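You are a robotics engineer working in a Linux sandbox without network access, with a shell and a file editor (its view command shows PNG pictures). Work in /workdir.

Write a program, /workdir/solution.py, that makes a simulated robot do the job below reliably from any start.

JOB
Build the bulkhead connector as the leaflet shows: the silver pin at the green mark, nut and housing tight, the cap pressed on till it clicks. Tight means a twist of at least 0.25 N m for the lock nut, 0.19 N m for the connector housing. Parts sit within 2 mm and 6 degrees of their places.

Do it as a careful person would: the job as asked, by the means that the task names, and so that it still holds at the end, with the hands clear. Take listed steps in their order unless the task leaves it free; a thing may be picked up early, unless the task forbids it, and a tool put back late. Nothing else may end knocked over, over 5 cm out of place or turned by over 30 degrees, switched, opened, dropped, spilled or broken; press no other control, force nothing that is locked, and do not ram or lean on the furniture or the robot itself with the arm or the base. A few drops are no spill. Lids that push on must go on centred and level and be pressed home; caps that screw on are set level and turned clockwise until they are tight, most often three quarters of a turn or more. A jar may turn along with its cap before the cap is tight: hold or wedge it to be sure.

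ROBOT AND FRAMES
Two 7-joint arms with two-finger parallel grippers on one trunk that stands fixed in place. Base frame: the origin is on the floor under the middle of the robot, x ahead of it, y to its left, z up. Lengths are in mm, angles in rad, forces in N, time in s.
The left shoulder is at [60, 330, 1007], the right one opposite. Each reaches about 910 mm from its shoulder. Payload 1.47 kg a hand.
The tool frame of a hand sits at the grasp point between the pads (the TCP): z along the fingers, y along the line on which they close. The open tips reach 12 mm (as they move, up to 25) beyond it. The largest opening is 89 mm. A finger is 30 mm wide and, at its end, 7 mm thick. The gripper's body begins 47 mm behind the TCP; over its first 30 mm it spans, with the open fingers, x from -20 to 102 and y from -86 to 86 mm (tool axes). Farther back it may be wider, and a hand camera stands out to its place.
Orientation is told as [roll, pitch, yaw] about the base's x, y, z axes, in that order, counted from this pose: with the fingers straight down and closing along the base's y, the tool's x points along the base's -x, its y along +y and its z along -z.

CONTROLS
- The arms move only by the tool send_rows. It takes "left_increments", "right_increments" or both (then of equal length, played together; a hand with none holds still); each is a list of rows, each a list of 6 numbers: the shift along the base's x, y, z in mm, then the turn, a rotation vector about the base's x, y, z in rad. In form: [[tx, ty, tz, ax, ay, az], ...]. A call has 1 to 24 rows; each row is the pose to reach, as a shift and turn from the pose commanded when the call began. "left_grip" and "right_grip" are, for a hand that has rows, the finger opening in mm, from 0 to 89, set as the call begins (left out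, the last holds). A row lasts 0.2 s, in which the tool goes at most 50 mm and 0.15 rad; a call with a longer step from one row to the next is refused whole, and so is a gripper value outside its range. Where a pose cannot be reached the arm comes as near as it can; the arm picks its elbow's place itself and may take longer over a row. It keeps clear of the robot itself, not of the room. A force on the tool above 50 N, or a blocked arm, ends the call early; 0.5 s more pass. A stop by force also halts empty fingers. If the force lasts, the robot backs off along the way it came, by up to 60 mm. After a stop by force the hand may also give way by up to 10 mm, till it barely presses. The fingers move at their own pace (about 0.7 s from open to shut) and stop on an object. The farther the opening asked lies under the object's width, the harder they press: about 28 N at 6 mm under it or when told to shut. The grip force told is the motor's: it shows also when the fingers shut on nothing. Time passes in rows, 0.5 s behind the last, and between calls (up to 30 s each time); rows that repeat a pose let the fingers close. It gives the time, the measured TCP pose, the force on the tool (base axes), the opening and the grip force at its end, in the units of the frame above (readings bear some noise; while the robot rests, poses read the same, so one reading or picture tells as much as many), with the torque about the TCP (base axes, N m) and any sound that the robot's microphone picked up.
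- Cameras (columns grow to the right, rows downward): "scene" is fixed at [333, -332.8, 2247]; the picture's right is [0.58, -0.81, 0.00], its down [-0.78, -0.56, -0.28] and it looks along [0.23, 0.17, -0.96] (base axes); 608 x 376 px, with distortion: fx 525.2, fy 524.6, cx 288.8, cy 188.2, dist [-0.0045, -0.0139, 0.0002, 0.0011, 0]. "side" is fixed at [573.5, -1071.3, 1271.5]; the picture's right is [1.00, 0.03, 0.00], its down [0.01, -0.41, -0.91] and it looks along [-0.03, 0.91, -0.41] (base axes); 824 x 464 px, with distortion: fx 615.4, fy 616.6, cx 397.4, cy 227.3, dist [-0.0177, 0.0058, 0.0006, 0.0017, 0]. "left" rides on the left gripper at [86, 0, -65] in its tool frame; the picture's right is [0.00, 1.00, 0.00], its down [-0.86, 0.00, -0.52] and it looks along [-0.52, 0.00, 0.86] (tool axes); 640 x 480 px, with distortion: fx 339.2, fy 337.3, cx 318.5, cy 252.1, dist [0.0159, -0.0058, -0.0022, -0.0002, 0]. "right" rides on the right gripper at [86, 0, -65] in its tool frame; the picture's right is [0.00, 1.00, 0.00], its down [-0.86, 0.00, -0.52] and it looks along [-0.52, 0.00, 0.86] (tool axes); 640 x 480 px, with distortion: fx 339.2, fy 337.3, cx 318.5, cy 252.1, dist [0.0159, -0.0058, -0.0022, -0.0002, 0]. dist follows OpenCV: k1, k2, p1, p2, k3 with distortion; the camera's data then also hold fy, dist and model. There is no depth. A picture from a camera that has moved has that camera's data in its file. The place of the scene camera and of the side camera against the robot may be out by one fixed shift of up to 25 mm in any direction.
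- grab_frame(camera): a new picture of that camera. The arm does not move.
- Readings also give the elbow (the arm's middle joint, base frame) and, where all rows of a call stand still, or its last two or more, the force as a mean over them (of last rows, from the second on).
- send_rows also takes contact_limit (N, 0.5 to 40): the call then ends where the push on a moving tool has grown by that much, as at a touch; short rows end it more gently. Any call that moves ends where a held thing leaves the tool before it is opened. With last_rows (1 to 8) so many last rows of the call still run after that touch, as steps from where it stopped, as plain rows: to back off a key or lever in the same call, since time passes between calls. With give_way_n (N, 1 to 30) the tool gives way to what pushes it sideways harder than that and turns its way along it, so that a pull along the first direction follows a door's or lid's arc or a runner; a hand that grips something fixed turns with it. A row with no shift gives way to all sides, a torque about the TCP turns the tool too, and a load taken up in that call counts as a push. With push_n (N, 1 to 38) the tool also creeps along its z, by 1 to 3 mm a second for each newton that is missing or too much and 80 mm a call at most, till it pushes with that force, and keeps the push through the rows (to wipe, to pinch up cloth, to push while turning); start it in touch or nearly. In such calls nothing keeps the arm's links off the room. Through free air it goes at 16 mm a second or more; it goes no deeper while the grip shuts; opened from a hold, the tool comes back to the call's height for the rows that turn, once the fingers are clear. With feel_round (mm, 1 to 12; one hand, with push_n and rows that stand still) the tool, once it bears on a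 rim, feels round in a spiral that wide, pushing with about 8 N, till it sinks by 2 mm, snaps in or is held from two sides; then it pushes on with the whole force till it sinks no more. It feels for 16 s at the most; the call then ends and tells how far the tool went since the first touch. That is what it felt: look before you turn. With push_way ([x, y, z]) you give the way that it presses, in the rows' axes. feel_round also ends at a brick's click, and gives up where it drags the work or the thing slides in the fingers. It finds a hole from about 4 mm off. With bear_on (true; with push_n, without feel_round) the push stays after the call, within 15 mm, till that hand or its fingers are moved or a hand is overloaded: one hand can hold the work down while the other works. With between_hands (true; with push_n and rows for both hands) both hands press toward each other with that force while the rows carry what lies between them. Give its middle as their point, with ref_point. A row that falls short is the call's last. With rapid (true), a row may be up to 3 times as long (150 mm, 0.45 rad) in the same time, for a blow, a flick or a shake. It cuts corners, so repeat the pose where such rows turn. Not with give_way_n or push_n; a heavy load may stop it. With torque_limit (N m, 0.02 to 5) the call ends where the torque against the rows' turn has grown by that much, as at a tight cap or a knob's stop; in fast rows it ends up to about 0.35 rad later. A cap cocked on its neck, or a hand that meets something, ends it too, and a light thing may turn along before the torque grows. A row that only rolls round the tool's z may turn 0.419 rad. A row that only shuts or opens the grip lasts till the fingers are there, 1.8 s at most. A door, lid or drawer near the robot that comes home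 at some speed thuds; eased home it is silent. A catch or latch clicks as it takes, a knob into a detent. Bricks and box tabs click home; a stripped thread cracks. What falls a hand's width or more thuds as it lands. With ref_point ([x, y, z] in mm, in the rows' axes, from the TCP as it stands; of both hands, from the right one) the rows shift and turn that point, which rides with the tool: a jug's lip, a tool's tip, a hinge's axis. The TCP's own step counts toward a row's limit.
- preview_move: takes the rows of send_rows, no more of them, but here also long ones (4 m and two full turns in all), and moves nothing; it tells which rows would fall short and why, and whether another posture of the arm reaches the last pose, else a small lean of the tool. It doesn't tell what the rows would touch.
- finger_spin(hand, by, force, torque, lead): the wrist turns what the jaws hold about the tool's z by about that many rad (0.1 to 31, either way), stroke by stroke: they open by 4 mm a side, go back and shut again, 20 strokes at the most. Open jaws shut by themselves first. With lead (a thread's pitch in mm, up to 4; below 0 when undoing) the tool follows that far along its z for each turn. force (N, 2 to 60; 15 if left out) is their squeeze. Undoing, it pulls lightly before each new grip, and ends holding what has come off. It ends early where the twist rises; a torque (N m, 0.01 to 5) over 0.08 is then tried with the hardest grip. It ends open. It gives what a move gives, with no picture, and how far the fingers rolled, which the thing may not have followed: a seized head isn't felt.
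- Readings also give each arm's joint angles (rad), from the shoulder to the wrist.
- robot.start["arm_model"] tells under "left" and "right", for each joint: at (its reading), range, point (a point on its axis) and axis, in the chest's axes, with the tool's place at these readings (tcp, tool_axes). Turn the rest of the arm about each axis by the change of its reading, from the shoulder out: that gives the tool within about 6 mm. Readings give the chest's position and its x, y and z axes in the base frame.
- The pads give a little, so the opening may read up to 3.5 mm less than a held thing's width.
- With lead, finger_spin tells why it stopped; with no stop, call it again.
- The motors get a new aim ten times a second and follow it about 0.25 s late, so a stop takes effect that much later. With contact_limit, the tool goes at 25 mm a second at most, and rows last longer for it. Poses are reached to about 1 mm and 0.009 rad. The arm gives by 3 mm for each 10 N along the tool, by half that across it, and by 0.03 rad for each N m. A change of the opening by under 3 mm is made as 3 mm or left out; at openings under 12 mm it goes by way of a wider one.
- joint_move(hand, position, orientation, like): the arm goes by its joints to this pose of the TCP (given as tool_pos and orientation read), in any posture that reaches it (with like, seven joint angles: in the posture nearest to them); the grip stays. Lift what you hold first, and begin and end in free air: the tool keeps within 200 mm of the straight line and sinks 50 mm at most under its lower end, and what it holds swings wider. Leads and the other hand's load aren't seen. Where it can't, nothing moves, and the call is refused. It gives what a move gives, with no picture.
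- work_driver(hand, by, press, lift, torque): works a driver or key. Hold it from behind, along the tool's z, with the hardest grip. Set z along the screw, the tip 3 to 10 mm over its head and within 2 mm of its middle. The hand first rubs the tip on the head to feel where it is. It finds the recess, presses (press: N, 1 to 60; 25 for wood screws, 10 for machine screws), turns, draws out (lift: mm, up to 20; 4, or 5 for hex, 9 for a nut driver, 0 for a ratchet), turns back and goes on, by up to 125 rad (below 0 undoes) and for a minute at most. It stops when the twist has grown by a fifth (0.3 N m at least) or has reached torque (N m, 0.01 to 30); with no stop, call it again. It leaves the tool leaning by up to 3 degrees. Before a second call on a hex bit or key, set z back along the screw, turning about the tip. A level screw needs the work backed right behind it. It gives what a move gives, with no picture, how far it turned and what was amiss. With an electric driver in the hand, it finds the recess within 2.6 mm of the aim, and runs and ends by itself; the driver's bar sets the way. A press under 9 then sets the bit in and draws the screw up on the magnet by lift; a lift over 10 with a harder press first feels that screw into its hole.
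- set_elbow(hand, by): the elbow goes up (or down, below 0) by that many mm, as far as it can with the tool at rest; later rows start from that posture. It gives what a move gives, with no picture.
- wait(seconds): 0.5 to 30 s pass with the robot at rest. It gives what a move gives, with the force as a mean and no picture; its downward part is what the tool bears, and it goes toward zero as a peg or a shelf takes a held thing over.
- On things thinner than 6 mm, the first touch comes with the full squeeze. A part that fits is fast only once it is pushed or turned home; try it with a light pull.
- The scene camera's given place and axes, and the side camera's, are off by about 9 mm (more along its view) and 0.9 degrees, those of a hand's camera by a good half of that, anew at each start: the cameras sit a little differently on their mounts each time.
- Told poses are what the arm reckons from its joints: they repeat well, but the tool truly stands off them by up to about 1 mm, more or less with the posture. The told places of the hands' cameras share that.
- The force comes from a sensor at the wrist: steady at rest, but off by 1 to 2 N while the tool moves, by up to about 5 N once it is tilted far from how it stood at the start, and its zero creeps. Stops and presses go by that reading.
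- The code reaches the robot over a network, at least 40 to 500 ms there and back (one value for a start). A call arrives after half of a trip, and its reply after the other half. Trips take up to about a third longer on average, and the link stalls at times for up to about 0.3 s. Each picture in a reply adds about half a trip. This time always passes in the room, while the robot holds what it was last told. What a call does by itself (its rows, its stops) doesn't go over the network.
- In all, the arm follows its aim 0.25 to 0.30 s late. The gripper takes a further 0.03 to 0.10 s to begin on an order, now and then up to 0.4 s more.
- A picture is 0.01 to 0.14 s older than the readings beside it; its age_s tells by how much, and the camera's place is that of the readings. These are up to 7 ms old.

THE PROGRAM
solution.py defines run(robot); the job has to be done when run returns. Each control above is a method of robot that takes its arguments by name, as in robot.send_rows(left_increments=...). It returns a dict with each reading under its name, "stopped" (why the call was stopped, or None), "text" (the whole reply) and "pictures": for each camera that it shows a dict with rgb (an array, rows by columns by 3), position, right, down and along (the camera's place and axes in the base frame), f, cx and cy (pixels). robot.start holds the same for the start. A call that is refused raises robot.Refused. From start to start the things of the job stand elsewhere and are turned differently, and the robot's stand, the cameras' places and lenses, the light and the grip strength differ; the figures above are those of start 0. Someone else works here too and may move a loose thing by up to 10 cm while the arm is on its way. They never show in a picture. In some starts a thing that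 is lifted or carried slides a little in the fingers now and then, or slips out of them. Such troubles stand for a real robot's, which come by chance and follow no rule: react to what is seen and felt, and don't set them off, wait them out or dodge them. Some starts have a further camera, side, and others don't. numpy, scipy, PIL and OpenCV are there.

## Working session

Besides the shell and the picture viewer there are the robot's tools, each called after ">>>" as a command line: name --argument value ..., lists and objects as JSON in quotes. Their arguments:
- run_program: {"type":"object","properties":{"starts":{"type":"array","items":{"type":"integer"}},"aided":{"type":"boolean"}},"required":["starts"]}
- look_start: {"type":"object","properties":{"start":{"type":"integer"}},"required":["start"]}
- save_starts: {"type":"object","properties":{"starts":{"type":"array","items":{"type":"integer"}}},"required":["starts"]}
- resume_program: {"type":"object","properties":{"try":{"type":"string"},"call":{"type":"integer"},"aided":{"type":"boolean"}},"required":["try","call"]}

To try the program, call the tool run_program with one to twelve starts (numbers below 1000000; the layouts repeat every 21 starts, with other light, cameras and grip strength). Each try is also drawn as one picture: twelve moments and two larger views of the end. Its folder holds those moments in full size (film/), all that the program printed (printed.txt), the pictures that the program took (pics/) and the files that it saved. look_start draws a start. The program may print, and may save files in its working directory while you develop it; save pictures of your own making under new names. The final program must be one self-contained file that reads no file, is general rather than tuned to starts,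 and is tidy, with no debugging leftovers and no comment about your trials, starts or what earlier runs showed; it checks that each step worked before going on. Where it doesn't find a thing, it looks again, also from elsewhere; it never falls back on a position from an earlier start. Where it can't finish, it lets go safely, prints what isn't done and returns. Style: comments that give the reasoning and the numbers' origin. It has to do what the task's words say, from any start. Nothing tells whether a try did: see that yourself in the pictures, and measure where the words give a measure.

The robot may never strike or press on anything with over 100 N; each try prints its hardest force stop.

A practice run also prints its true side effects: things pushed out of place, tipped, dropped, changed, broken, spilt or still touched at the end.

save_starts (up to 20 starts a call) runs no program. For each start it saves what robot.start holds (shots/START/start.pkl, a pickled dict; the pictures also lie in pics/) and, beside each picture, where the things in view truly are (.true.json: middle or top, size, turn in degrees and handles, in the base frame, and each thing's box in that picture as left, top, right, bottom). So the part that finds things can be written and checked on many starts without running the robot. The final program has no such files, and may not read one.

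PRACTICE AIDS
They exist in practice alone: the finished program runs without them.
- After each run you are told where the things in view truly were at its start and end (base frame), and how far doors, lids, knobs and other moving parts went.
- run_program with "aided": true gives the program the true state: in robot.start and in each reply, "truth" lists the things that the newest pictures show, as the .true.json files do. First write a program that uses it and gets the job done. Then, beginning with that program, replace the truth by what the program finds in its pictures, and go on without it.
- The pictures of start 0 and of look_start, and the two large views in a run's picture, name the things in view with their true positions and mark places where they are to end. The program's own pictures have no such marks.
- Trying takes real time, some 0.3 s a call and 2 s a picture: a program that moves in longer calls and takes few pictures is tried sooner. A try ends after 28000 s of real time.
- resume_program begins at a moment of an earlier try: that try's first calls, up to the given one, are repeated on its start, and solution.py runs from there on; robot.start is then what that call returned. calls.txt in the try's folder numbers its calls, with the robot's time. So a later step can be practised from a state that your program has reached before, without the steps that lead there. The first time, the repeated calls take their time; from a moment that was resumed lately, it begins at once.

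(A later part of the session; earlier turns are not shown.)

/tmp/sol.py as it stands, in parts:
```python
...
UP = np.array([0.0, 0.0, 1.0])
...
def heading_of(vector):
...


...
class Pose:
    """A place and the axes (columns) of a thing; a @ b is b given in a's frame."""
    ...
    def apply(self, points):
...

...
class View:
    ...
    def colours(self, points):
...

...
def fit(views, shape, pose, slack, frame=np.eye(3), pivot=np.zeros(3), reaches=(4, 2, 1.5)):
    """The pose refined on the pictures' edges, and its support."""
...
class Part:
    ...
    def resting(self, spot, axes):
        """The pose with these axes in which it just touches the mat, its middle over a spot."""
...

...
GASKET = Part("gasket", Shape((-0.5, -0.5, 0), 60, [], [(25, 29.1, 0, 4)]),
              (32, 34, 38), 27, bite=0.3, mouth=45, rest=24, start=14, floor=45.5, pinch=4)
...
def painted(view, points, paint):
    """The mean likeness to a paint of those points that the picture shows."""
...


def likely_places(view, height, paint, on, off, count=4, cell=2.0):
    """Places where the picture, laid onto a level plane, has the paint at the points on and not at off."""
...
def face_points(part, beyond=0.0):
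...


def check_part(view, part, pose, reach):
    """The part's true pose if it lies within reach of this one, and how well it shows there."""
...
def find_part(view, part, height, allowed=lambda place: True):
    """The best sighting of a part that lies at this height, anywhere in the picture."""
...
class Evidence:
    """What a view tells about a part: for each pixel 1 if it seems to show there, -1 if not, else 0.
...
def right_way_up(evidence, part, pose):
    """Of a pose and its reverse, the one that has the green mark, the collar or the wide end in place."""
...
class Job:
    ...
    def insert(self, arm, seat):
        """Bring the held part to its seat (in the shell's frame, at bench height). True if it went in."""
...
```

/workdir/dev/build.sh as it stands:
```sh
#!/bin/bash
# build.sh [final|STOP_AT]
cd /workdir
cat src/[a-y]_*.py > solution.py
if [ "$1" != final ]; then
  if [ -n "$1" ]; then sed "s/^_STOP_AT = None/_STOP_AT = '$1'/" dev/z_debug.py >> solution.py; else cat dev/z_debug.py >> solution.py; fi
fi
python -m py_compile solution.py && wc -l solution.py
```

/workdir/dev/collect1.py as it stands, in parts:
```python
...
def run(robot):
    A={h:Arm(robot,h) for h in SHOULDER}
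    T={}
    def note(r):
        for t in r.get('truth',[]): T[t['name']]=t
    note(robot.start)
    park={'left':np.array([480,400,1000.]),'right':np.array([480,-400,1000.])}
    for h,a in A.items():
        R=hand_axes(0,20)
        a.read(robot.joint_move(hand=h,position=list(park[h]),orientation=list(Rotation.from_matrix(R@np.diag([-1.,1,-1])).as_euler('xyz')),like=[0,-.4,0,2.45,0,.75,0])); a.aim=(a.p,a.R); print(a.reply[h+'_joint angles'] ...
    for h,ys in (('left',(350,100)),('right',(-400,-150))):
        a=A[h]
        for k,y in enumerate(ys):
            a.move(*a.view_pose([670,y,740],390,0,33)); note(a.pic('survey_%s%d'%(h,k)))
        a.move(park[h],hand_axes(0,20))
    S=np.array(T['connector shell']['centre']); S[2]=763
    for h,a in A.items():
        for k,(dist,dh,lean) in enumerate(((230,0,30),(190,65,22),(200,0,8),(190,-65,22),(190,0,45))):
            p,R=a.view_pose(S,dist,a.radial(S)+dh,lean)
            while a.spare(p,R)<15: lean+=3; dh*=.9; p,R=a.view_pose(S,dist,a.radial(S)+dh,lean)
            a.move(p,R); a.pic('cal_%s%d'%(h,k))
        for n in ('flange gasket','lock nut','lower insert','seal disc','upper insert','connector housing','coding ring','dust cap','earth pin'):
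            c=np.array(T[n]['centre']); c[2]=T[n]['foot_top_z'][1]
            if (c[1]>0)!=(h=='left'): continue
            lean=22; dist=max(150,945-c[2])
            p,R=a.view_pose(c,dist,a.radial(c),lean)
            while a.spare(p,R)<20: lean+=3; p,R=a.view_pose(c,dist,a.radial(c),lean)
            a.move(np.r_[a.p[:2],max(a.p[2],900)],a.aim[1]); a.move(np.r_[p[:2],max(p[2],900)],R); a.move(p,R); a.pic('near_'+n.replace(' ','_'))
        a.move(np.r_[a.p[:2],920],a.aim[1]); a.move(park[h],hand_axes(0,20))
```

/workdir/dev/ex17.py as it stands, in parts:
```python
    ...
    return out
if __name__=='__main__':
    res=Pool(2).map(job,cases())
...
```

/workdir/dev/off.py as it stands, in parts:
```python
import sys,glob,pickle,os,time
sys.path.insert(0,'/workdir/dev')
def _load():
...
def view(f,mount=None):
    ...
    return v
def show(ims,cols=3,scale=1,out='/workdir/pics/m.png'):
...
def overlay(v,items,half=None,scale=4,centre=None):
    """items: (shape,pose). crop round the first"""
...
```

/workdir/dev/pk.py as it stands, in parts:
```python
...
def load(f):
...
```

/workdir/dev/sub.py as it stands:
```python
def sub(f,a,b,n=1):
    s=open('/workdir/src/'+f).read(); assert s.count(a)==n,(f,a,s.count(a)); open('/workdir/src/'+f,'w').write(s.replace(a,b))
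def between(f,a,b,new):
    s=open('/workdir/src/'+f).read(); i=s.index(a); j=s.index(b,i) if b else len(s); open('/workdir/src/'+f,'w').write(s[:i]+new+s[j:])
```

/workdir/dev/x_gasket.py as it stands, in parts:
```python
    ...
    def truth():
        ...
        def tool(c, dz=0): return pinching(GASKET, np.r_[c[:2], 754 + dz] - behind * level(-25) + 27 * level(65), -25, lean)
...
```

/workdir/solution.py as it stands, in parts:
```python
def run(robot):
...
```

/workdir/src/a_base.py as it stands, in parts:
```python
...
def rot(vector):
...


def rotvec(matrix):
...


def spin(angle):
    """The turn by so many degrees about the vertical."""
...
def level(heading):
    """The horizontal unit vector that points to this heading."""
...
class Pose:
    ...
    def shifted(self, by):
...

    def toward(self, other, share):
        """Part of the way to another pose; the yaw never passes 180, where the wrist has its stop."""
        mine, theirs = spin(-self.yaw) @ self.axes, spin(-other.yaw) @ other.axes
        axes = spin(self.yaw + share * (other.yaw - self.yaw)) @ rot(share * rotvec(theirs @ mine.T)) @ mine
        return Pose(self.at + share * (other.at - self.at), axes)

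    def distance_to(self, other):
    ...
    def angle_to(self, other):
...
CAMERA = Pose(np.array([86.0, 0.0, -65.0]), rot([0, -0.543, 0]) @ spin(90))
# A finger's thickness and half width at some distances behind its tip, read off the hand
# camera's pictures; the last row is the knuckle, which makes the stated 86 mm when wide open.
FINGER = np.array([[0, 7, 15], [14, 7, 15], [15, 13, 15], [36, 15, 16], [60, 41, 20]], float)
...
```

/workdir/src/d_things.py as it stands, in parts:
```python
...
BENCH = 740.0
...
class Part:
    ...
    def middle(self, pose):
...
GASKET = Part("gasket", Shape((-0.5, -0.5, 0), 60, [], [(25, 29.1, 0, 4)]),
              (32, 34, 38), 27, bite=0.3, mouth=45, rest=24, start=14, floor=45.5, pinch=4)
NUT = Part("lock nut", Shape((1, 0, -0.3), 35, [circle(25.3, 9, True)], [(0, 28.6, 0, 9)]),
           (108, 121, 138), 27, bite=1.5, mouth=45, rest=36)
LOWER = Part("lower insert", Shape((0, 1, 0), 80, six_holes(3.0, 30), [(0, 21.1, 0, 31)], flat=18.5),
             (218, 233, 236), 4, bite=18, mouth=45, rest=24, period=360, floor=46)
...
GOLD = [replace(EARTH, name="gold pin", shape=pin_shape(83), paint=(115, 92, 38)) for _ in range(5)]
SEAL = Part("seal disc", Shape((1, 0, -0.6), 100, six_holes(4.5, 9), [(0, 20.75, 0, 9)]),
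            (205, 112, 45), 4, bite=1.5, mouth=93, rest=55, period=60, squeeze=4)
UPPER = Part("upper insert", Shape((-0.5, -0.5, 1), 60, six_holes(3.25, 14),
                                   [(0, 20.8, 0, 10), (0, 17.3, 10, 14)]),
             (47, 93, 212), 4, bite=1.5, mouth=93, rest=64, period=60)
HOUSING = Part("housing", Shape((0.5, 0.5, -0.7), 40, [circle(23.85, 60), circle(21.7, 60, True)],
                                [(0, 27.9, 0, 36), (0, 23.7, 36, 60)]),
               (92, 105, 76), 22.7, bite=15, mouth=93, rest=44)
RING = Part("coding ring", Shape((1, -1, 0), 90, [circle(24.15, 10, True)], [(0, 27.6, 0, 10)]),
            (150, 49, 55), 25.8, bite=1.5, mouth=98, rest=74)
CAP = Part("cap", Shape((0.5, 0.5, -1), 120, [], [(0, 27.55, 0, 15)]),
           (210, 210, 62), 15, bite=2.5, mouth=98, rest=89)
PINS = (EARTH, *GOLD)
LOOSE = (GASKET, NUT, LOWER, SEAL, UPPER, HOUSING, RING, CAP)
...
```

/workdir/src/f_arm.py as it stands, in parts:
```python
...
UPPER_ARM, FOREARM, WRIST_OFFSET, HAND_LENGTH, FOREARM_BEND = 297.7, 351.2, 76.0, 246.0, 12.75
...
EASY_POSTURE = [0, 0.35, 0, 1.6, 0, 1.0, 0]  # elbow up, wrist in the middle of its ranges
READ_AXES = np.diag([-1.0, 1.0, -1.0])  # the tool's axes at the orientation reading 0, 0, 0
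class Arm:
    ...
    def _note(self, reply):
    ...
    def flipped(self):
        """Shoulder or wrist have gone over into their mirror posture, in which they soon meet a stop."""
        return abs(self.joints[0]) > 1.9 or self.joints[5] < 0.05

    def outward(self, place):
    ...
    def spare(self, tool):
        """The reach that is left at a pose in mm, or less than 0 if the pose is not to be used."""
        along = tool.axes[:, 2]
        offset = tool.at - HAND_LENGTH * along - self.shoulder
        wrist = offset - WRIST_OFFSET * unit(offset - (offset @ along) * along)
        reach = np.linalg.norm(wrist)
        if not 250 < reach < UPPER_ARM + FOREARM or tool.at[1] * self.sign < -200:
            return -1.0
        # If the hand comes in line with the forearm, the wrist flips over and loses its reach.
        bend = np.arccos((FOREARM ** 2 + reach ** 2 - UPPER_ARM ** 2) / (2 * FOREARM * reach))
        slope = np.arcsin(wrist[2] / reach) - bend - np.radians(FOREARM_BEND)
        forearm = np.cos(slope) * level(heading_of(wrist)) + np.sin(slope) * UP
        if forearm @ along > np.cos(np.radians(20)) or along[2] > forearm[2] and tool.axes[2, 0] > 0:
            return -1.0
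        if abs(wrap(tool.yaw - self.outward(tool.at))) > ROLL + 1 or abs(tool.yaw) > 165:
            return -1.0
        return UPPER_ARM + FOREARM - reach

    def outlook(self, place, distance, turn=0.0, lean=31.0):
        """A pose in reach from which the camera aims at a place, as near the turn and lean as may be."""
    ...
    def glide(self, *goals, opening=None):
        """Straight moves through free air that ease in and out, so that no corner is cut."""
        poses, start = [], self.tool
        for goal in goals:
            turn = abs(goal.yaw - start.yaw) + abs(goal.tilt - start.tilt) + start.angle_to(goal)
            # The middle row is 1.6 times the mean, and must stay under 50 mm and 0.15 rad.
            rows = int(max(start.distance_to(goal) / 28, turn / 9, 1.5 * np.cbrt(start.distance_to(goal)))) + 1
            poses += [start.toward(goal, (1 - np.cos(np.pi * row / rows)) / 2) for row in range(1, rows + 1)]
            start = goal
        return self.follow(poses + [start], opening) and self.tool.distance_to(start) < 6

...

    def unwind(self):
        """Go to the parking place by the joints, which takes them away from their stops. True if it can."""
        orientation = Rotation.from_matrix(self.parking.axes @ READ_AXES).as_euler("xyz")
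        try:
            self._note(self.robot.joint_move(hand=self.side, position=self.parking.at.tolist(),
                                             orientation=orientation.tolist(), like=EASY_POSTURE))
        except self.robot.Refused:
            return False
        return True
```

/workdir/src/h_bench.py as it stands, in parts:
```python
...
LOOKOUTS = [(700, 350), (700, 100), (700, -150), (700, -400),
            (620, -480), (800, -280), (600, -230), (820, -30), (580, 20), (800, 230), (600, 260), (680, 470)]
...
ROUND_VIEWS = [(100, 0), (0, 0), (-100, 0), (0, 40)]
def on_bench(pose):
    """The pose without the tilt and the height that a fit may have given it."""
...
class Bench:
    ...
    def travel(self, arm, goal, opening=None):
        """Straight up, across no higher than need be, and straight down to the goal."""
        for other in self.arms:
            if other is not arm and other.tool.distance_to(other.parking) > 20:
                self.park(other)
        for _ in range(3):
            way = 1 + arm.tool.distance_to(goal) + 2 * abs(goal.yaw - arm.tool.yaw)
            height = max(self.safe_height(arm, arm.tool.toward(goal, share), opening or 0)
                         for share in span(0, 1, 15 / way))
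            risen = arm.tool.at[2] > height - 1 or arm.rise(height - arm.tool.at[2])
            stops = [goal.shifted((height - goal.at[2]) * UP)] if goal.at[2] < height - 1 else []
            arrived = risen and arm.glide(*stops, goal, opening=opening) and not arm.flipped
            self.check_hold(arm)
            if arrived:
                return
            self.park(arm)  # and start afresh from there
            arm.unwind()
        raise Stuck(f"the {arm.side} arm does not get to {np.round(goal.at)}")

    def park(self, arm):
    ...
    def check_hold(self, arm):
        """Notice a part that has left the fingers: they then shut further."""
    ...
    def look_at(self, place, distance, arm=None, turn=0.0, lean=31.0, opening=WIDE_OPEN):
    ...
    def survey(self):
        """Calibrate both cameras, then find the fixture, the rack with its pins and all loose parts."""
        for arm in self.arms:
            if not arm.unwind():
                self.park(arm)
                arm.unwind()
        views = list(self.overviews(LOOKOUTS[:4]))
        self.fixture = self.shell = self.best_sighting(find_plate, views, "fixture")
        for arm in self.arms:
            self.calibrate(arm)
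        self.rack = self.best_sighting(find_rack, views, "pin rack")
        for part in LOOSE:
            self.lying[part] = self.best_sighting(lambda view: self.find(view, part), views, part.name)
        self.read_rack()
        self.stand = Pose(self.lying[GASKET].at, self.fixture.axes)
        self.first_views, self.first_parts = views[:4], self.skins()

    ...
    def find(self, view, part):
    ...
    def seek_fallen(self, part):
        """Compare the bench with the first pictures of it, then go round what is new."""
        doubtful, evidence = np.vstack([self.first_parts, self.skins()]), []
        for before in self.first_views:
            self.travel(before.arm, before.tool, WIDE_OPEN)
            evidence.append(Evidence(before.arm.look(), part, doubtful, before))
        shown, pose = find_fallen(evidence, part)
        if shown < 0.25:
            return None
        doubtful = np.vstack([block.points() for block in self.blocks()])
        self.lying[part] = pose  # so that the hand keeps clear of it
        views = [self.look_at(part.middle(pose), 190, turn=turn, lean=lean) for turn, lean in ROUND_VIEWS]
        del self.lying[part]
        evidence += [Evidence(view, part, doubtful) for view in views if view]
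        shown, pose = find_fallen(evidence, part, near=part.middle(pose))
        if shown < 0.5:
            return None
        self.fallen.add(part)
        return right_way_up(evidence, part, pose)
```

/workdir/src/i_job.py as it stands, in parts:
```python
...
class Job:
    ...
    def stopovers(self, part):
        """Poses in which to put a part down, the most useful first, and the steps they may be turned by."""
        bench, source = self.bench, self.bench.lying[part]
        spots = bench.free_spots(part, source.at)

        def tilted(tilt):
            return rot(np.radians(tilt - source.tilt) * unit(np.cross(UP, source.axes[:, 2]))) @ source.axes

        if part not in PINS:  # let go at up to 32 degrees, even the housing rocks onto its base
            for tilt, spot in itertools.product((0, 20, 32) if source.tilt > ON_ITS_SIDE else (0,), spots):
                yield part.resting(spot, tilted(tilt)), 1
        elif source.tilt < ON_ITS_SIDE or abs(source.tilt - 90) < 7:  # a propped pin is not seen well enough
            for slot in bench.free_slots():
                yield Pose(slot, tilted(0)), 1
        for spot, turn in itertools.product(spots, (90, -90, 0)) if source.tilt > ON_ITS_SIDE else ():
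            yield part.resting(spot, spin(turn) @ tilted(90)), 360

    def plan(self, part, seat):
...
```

```bash
cd /workdir && python - <<'E'
import sys; sys.path.insert(0,'dev')
from off import *
ims=[]
for f in ['030_start11/v027','030_start11/v035','030_start11/v058','030_start15/v0[234]?_gasket_look_at','030_start11/v001','030_start11/v016','030_start11/v059']:
  for g in sorted(glob.glob(f'runs/{f}*.pkl')):
    v=view(g); t=v.truth.get('flange gasket')
    if not t or (v.tool.at[2]<1000 and 'take' not in g): continue
    p=Pose(np.array(t['centre'])-2*UP); c=v.colours(p.apply(face_points(GASKET)))
    print(g[5:],p.at,np.median(c,0).round(),'like %.2f'%painted(v,p.apply(face_points(GASKET)),GASKET.paint),'sup %.2f'%fit([v],GASKET.shape,p,(3,3,.01,.01,.01,.01))[1], likely_places(v,p.at[2]+4,GASKET.paint,face_points(GASKET),face_points(GASKET,8.1))[:2].round().tolist())
    ims.append(overlay(v,[(GASKET.shape,p)],scale=256))
show(ims,5)
E
```

```text
030_start11/v027_gasket_look_at.pkl [600. 325. 740.] [27. 33. 44.] like 0.17 sup 0.96 [[642.0, 34.0, 744.0], [690.0, 58.0, 744.0]]
030_start11/v035_gasket_look_at.pkl [599. 326. 740.] [27. 33. 44.] like 0.19 sup 0.97 [[642.0, 32.0, 744.0], [486.0, 238.0, 744.0]]
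030_start11/v058_gasket_look_at.pkl [578. 348. 740.] [30. 36. 47.] like 0.31 sup 0.96 [[644.0, 32.0, 744.0], [690.0, 56.0, 744.0]]
030_start15/v026_gasket_look_at.pkl [621. 325. 740.] [24. 32. 42.] like 0.12 sup 1.00 [[642.0, 88.0, 744.0], [690.0, -4.0, 744.0]]
030_start15/v035_gasket_look_at.pkl [619. 327. 740.] [25. 33. 43.] like 0.18 sup 0.99 [[642.0, 86.0, 744.0], [642.0, 6.0, 744.0]]
030_start15/v044_gasket_look_at.pkl [619. 326. 740.] [25. 35. 45.] like 0.12 sup 1.00 [[642.0, 84.0, 744.0], [644.0, 4.0, 744.0]]
030_start11/v001_survey_look_at.pkl [662. 172. 754.] [81. 88. 96.] like 0.27 sup 0.78 [[664.0, 178.0, 758.0], [490.0, 220.0, 758.0]]
030_start11/v016_gasket_take.pkl [662. 172. 754.] [30. 32. 35.] like 0.95 sup 0.81 [[662.0, 170.0, 758.0], [688.0, 42.0, 758.0]]
030_start11/v059_gasket_take.pkl [578. 348. 740.] [30. 33. 37.] like 0.94 sup 0.68 [[578.0, 346.0, 744.0], [630.0, 348.0, 744.0]]
```

```bash
cd /workdir && python - <<'E'
import sys; sys.path.insert(0,'dev')
from sub import *
sub('d_things.py',"(32, 34, 38), 27,","(29, 34, 40), 27,")
sub('a_base.py','''    def toward(self, other, share):
        """Part of the way to another pose; the yaw never passes 180, where the wrist has its stop."""
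        mine, theirs = spin(-self.yaw) @ self.axes, spin(-other.yaw) @ other.axes
        axes = spin(self.yaw + share * (other.yaw - self.yaw)) @ rot(share * rotvec(theirs @ mine.T)) @ mine
        return Pose(self.at + share * (other.at - self.at), axes)
''','''    def swing_to(self, other):
        """The turn to another pose apart from the change of yaw, as a rotation vector."""
        return rotvec(spin(-other.yaw) @ other.axes @ self.axes.T @ spin(self.yaw))

    def toward(self, other, share):
        """Part of the way to another pose; the yaw never passes 180, where the wrist has its stop."""
        axes = rot(share * self.swing_to(other)) @ spin(-self.yaw) @ self.axes
        return Pose(self.at + share * (other.at - self.at), spin(self.yaw + share * (other.yaw - self.yaw)) @ axes)
''')
sub('f_arm.py','''            turn = abs(goal.yaw - start.yaw) + abs(goal.tilt - start.tilt) + start.angle_to(goal)
''','''            turn = abs(goal.yaw - start.yaw) + np.degrees(np.linalg.norm(start.swing_to(goal)))
''')
sub('f_arm.py',"turn / 9,","turn / 4.8,")
sub('f_arm.py','''        # If the hand comes in line''','''        # If the upper arm passes the upright, at 80 degrees in this triangle, the shoulder drifts round.
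        rise = np.arcsin(wrist[2] / reach)
        if rise + np.arccos((UPPER_ARM ** 2 + reach ** 2 - FOREARM ** 2) / (2 * UPPER_ARM * reach)) > np.radians(80):
            return -1.0
        # If the hand comes in line''')
sub('f_arm.py',"slope = np.arcsin(wrist[2] / reach) - bend","slope = rise - bend")
sub('f_arm.py',"return abs(self.joints[0]) > 1.9 or self.joints[5] < 0.05","return abs(self.joints[2]) > 1.5 or self.joints[5] < 0.05")
between('f_arm.py','    def unwind',None,'''    def unwind(self):
        """From high up, go to the parking place by the joints, which takes them away from their stops."""
        orientation = Rotation.from_matrix(self.parking.axes @ READ_AXES).as_euler("xyz")
        for _ in range(2):
            try:
                return self._note(self.robot.joint_move(hand=self.side, position=self.parking.at.tolist(),
                                                        orientation=orientation.tolist(), like=EASY_POSTURE))
            except self.robot.Refused:  # folded up, the arm has more ways to choose from
                self.glide(self.parking.shifted(-210 * level(self.outward(self.parking.at))))
        self.glide(self.parking)
''')
sub('h_bench.py','''            if not arm.unwind():
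                self.park(arm)
                arm.unwind()
''','''            arm.unwind()
''')
sub('h_bench.py','''        for _ in range(3):
            way =''','''        for again in range(3):
            way =''')
sub('h_bench.py','''opening=opening) and not arm.flipped
            self.check_hold(arm)
            if arrived:
''','''opening=opening)
            self.check_hold(arm)
            if arrived and (again or not arm.flipped):
''')
sub('h_bench.py','''        self.fallen.add(part)
        return right_way_up(evidence, part, pose)
''','''        pose = right_way_up(evidence, part, pose)
        if part not in PINS and pose.tilt < 3 and abs(pose.at[2] - BENCH) < 2.5:
            upright = max((check_part(view, part, on_bench(pose), 4) for view in views), key=lambda item: item[0])[1]
            if upright:
                return upright
        self.fallen.add(part)
        return pose
''')
sub('h_bench.py','''        views = [self.look_at(part.middle(pose), 190, turn=turn, lean=lean) for turn, lean in ROUND_VIEWS]
        del self.lying[part]
        evidence += [Evidence(view, part, doubtful) for view in views if view]
''','''        views = [self.look_at(part.middle(pose), 190, turn=turn, lean=lean) for turn, lean in ROUND_VIEWS]
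        views = list(filter(None, views))
        del self.lying[part]
        evidence += [Evidence(view, part, doubtful) for view in views]
''')
sub('h_bench.py',"        if shown < 0.5:\n","        if shown < 0.5 or not views:\n")
E
cat > dev/reg1.py <<'E'
"""regression: the survey's finders on stored first views"""
import sys; sys.path.insert(0,'/workdir/dev')
from off import *
from multiprocessing import Pool
N={GASKET:'flange gasket',NUT:'lock nut',LOWER:'lower insert',SEAL:'seal disc',UPPER:'upper insert',HOUSING:'connector housing',RING:'coding ring',CAP:'dust cap'}
def job(r):
    fs=sorted(glob.glob(r+'/v*.pkl'))
    if len(fs)<17: return r,None
    m={}
    for f in fs[15:]:
        d=pickle.load(open(f,'rb')); m.setdefault(list(d['pictures'])[0],Pose(*d['mount']))
        if len(m)==2: break
    if len(m)<2: return r,None
    b=Bench.__new__(Bench); b.fixture=Pose(*d['bench']['fixture']); b.stand=None
    vs=[view(f,m) for f in fs[:4]]; out=''
    for p in LOOSE:
        if len(sys.argv)>2 and sys.argv[2] not in p.name: continue
        res=[b.find(v,p) for v in vs]; s,q=max(res,key=lambda x:x[0]); t=[v.truth[N[p]] for v in vs if N[p] in v.truth]
        out+=' %s %.2f/%d %s'%(p.name[:4],s,sum(x[0]>0 for x in res),'NONE' if q is None else '%.1f'%np.hypot(*(q.at-t[0]['centre'])[:2]) if t else '?')
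    return r,out
if __name__=='__main__':
    for r,o in Pool(2).map(job,sorted(glob.glob('runs/'+sys.argv[1]))):
        if o: print(r[5:].ljust(12),o)
E
python dev/reg1.py '0[23][04569]_*' gask | awk '{printf "%s | ", $0} NR%4==0{print ""}'; python - <<'E'
import sys; sys.path.insert(0,'/workdir/dev')
from off import *
import types
for s in ('left',):
    a=Arm.__new__(Arm); a.sign=1; a.shoulder=np.array([60,330,1007.]); a.mount=CAMERA
    for x,y in LOOKOUTS+[(600,330),(600,480),(820,480)]:
        p=np.array([x,abs(y),BENCH]); t=a.outlook(p,400,-a.outward(p)); print((x,y),t and (t.at.round().tolist(),round(np.degrees(np.arcsin(t.axes[2,0])))),end='; ')
for f in ['030_start11/v027','030_start11/v035','030_start15/v026','030_start15/v044']:
    v=view(glob.glob(f'runs/{f}*')[0]); print(find_part(v,GASKET,BENCH))
E
```

```text
024_start0    gask 0.96/3 0.8 | 024_start1    gask 0.98/3 0.4 | 024_start4    gask 0.97/3 1.7 | 024_start5    gask 0.95/2 1.1 | 
024_start7    gask 0.92/2 0.7 | 024_start8    gask 0.94/3 1.0 | 024_start9    gask 0.98/3 0.9 | 025_start10   gask 0.96/3 2.2 | 
025_start11   gask 0.94/2 0.2 | 025_start12   gask 0.96/3 1.3 | 025_start13   gask 0.95/3 1.3 | 025_start14   gask 0.96/3 0.5 | 
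026_start13   gask 0.96/3 0.3 | 026_start16   gask 0.95/3 0.9 | 026_start17   gask 0.98/3 0.7 | 026_start18   gask 0.96/3 1.3 | 
026_start6    gask 0.94/2 1.5 | 029_start0    gask 0.96/3 0.8 | 029_start1    gask 0.98/3 0.5 | 029_start12   gask 0.95/3 0.9 | 
029_start4    gask 0.97/3 1.9 | 029_start8    gask 0.96/3 1.1 | 030_start11   gask 0.95/3 0.3 | 030_start15   gask 0.95/2 2.5 | 
030_start6    gask 0.95/2 0.8 | (700, 350) ([661.0, 350.0, 1040.0], 31); (700, 100) ([661.0, 100.0, 1040.0], 31); (700, -150) ([661.0, 150.0, 1040.0], 31); (700, -400) ([661.0, 400.0, 1040.0], 31); (620, -480) ([612.0, 480.0, 1042.0], 25); (800, -280) ([761.0, 280.0, 1040.0], 31); (600, -230) ([624.0, 230.0, 1042.0], 19); (820, -30) ([765.0, 30.0, 1038.0], 34); (580, 20) ([541.0, 20.0, 1040.0], 31); (800, 230) ([761.0, 230.0, 1040.0], 31); (600, 260) ([624.0, 260.0, 1042.0], 19); (680, 470) ([641.0, 470.0, 1040.0], 31); (600, 330) ([624.0, 330.0, 1042.0], 19); (600, 480) ([608.0, 480.0, 1042.0], 22); (820, 480) ([781.0, 480.0, 1040.0], 31); (np.float64(0.9574468085106383), Pose(at=array([599.98, 325.93, 740.  ]), axes=array([[ 1., -0.,  0.],
       [ 0.,  1.,  0.],
       [-0., -0.,  1.]])))
(np.float64(0.9680851063829787), Pose(at=array([598.88, 326.7 , 740.  ]), axes=array([[ 1.,  0.,  0.],
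       [-0.,  1.,  0.],
       [-0., -0.,  1.]])))
(np.float64(1.0), Pose(at=array([620.54, 326.14, 740.  ]), axes=array([[ 1.,  0.,  0.],
       [-0.,  1., -0.],
       [-0.,  0.,  1.]])))
(np.float64(1.0), Pose(at=array([618.14, 327.18, 740.  ]), axes=array([[ 1., -0.,  0.],
       [ 0.,  1.,  0.],
       [-0., -0.,  1.]])))
```

```bash
cd /workdir && python - <<'E'
import sys; sys.path.insert(0,'dev')
from sub import *
sub('i_job.py','''        for spot, turn in itertools.product(spots, (90, -90, 0)) if source.tilt > ON_ITS_SIDE else ():
            yield part.resting(spot, spin(turn) @ tilted(90)), 360
''','''        if source.tilt > ON_ITS_SIDE:  # it is easiest to stand up once its foot points away from the robot
            for foot, spot in itertools.product((0, 60, -60, 100, -100), spots):
                yield part.resting(spot, spin(foot - heading_of(-source.axes[:, 2])) @ tilted(90)), 360
''')
E
dev/build.sh; cat dev/x_slip.py >> solution.py
```

```text
1713 solution.py
```

>>> run_program --starts '[11,15,17]' --aided true

```text
start 11: the program ran to its end; ended at 2112 s after 1027 calls; force stops 0; side effects: none; picture: runs/033_start11/film.png
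truly, at the start (base frame, mm): flange gasket middle [662.0, 172.0, 756.0], turned -93.0 degrees; lower insert middle [798.0, 46.0, 755.0], turned -55.0 degrees; earth pin middle [685.0, -185.0, 787.0], turned -90.0 degrees; contact pin middle [685.0, -221.0, 785.0], turned -90.0 degrees; contact pin middle [645.0, -149.0, 785.0], turned -90.0 degrees; contact pin middle [645.0, -185.0, 785.0], turned -90.0 degrees; contact pin middle [645.0, -221.0, 785.0], turned -90.0 degrees; contact pin middle [685.0, -149.0, 785.0], turned -90.0 degrees; seal disc middle [547.0, 270.0, 744.0], turned 108.0 degrees; upper insert middle [666.0, 289.0, 747.0], turned -172.0 degrees; coding ring middle [822.0, -159.0, 745.0], turned -105.0 degrees; lock nut middle [566.0, 157.0, 745.0], turned 64.0 degrees; connector housing middle [786.0, -56.0, 770.0], turned 146.0 degrees; dust cap middle [735.0, -319.0, 747.0], turned -122.0 degrees; connector shell middle [665.0, 0.0, 763.0], turned -90.0 degrees
truly, at the end (base frame, mm): flange gasket middle [664.0, 1.0, 766.0], turned 162.0 degrees; lower insert middle [574.0, 97.0, 755.0], turned 5.0 degrees; earth pin middle [685.0, -185.0, 787.0], turned -90.0 degrees; contact pin middle [685.0, -221.0, 785.0], turned -90.0 degrees; contact pin middle [645.0, -149.0, 785.0], turned -90.0 degrees; contact pin middle [645.0, -185.0, 785.0], turned -90.0 degrees; contact pin middle [645.0, -221.0, 785.0], turned -90.0 degrees; contact pin middle [685.0, -149.0, 785.0], turned -90.0 degrees; seal disc middle [547.0, 270.0, 744.0], turned 108.0 degrees; upper insert middle [666.0, 289.0, 747.0], turned -172.0 degrees; coding ring middle [822.0, -159.0, 745.0], turned -105.0 degrees; lock nut middle [665.0, 1.0, 773.0], turned -19.0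 degrees; connector housing middle [786.0, -56.0, 770.0], turned 146.0 degrees; dust cap middle [735.0, -319.0, 747.0], turned -122.0 degrees
FORCED gasket 0.5; looking again
FORCED lower insert 0.8; looking again
the lower insert slipped out of the fingers; looking again
Stopped: the lower insert could not be fitted. Not done: lower insert, pins, seal disc, upper insert, housing, coding ring, cap.

start 15: the program ran to its end; ended at 849 s after 367 calls; force stops 0; side effects: none; picture: runs/033_start15/film.png
truly, at the start (base frame, mm): flange gasket middle [667.0, 221.0, 756.0], turned -96.0 degrees; lower insert middle [547.0, 290.0, 755.0], turned -18.0 degrees; earth pin middle [685.0, -135.0, 787.0], turned -90.0 degrees; contact pin middle [685.0, -171.0, 785.0], turned -90.0 degrees; contact pin middle [645.0, -99.0, 785.0], turned -90.0 degrees; contact pin middle [645.0, -135.0, 785.0], turned -90.0 degrees; contact pin middle [645.0, -171.0, 785.0], turned -90.0 degrees; contact pin middle [685.0, -99.0, 785.0], turned -90.0 degrees; seal disc middle [763.0, 41.0, 744.0], turned -123.0 degrees; upper insert middle [554.0, 79.0, 747.0], turned -143.0 degrees; coding ring middle [790.0, -223.0, 745.0], turned -21.0 degrees; lock nut middle [630.0, 419.0, 745.0], turned 115.0 degrees; connector housing middle [760.0, -51.0, 770.0], turned -64.0 degrees; dust cap middle [616.0, -282.0, 747.0], turned -117.0 degrees; connector shell middle [665.0, 50.0, 763.0], turned -90.0 degrees
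truly, at the end (base frame, mm): flange gasket middle [665.0, 51.0, 766.0], turned 157.0 degrees; lower insert middle [666.0, 50.0, 779.0], turned -90.0 degrees; earth pin middle [567.0, -84.0, 744.0], turned -123.0 degrees; contact pin middle [685.0, -171.0, 785.0], turned -90.0 degrees; contact pin middle [645.0, -99.0, 785.0], turned -90.0 degrees; contact pin middle [645.0, -135.0, 785.0], turned -90.0 degrees; contact pin middle [645.0, -171.0, 785.0], turned -90.0 degrees; contact pin middle [685.0, -99.0, 785.0], turned -90.0 degrees; seal disc middle [763.0, 41.0, 744.0], turned -123.0 degrees; upper insert middle [554.0, 79.0, 747.0], turned -143.0 degrees; coding ring middle [790.0, -223.0, 745.0], turned -21.0 degrees; lock nut middle [665.0, 50.0, 772.0], turned 102.0 degrees; connector housing middle [760.0, -51.0, 770.0], turned -64.0 degrees; dust cap middle [616.0, -282.0, 747.0], turned -117.0 degrees
FORCED gasket 0.6; looking again
the gasket is not where it was; looking again
FORCED lock nut 0.5; looking again
FORCED lower insert 0.1; looking again
FORCED silver pin 0.6; looking again
the fingers did not close on the silver pin; looking again
the fingers did not close on the silver pin; looking again
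the fingers did not close on the silver pin; looking again
Stopped: the silver pin is lost. Not done: pins, seal disc, upper insert, housing, coding ring, cap.

start 17: the program ran to its end; ended at 649 s after 266 calls; force stops 1, the hardest at 50 N; side effects: none; picture: runs/033_start17/film.png
truly, at the start (base frame, mm): flange gasket middle [665.0, 170.0, 756.0], turned -90.0 degrees; lower insert middle [558.0, 227.0, 755.0], turned 96.0 degrees; earth pin middle [685.0, -185.0, 787.0], turned -90.0 degrees; contact pin middle [685.0, -221.0, 785.0], turned -90.0 degrees; contact pin middle [645.0, -149.0, 785.0], turned -90.0 degrees; contact pin middle [645.0, -185.0, 785.0], turned -90.0 degrees; contact pin middle [645.0, -221.0, 785.0], turned -90.0 degrees; contact pin middle [685.0, -149.0, 785.0], turned -90.0 degrees; seal disc middle [572.0, -60.0, 744.0], turned -118.0 degrees; upper insert middle [753.0, 183.0, 747.0], turned 18.0 degrees; coding ring middle [871.0, -284.0, 745.0], turned 154.0 degrees; lock nut middle [577.0, 135.0, 745.0], turned -153.0 degrees; connector housing middle [784.0, -29.0, 770.0], turned -103.0 degrees; dust cap middle [731.0, -416.0, 747.0], turned -109.0 degrees; connector shell middle [665.0, 0.0, 763.0], turned -90.0 degrees
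truly, at the end (base frame, mm): flange gasket middle [665.0, 0.0, 766.0], turned -137.0 degrees; lower insert middle [668.0, 0.0, 793.0], turned -92.0 degrees; earth pin middle [685.0, -185.0, 787.0], turned -90.0 degrees; contact pin middle [685.0, -221.0, 785.0], turned -90.0 degrees; contact pin middle [645.0, -149.0, 785.0], turned -90.0 degrees; contact pin middle [645.0, -185.0, 785.0], turned -90.0 degrees; contact pin middle [645.0, -221.0, 785.0], turned -90.0 degrees; contact pin middle [685.0, -149.0, 785.0], turned -90.0 degrees; seal disc middle [572.0, -60.0, 744.0], turned -118.0 degrees; upper insert middle [753.0, 183.0, 747.0], turned 18.0 degrees; coding ring middle [871.0, -284.0, 745.0], turned 154.0 degrees; lock nut middle [665.0, 0.0, 772.0], turned -174.0 degrees; connector housing middle [784.0, -29.0, 770.0], turned -103.0 degrees; dust cap middle [731.0, -416.0, 747.0], turned -109.0 degrees
FORCED gasket 0.8; looking again
FORCED lower insert 1.0; looking again
Stopped: the lower insert does not sit in its place. Not done: lower insert, pins, seal disc, upper insert, housing, coding ring, cap.
```

```bash
cd /workdir; wc -l src/*; ls runs | tail -20; cat dev/build.sh; cat dev/x_slip.py
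```

```text
  143 src/a_base.py
   82 src/b_view.py
  141 src/c_fit.py
  116 src/d_things.py
  114 src/e_find.py
   90 src/e_gone.py
  135 src/f_arm.py
  142 src/g_plan.py
  272 src/h_bench.py
  353 src/i_job.py
   20 src/j_run.py
 1608 total
026_start20
026_start6
027_start15
027_start19
027_start20
028_start19
028_start20
029_start0
029_start1
029_start12
029_start4
029_start8
030_start11
030_start15
030_start6
031_start11
032_start11
033_start11
033_start15
033_start17
#!/bin/bash
# build.sh [final|STOP_AT]
cd /workdir
cat src/[a-y]_*.py > solution.py
if [ "$1" != final ]; then
  if [ -n "$1" ]; then sed "s/^_STOP_AT = None/_STOP_AT = '$1'/" dev/z_debug.py >> solution.py; else cat dev/z_debug.py >> solution.py; fi
fi
python -m py_compile solution.py && wc -l solution.py

_DROP = {}
@_wrap(Bench, 'travel')
def _(old, s, arm, goal, opening=None):
    if not _DROP:
        rng = _DROP['rng'] = np.random.default_rng(int(abs(s.arms[0].robot.start['left_tool_pos'][0]) * 1e4) + _SEED)
        _DROP['todo'] = list(_WHICH(rng))
    rng = _DROP['rng']
    if arm.held and arm.held[0] in _DROP['todo'] and _sys._getframe(2).f_code.co_name == 'insert':
        part = arm.held[0]; _DROP['todo'].remove(part)
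        height = max(s.safe_height(arm, arm.tool.toward(goal, sh)) for sh in span(0, 1, .05)); share = 0
        if rng.random() < (.15 if part in PINS else .45):
            h = (height - arm.tool.at[2]) * rng.uniform(.6, 1); arm.rise(h - 8)
            arm.follow([arm.tool.shifted(z * UP) for z in (4, 7, 8, 8)], arm.opening + 12)
        else:
            arm.rise(height - arm.tool.at[2]); g = Pose(np.r_[goal.at[:2], max(goal.at[2], height)], goal.axes); share = rng.uniform(.1, 1.05); a = arm.tool; n = int(a.distance_to(g) / 22 + abs(a.yaw - g.yaw) / 7) + 2
            rows = [a.toward(g, x) for x in span(0, 1, 1 / n)[1:]]; cut = max(int(share * len(rows)), 1); rows += rows[-1:] * 4
            arm.follow(rows[:cut]); arm.follow(rows[cut:cut + 3] + rows[cut:cut + 3][-1:], arm.opening + 12)
        arm.held = None
        raise Missed(f'FORCED {part.name} {share:.1f}')
    return old(s, arm, goal, opening)
_SEED = 0
def _WHICH(rng):
    return [GASKET, LOWER, PINS[rng.integers(3)], PINS[3 + rng.integers(3)], HOUSING, [NUT, SEAL, UPPER, RING, CAP][rng.integers(5)]]
```

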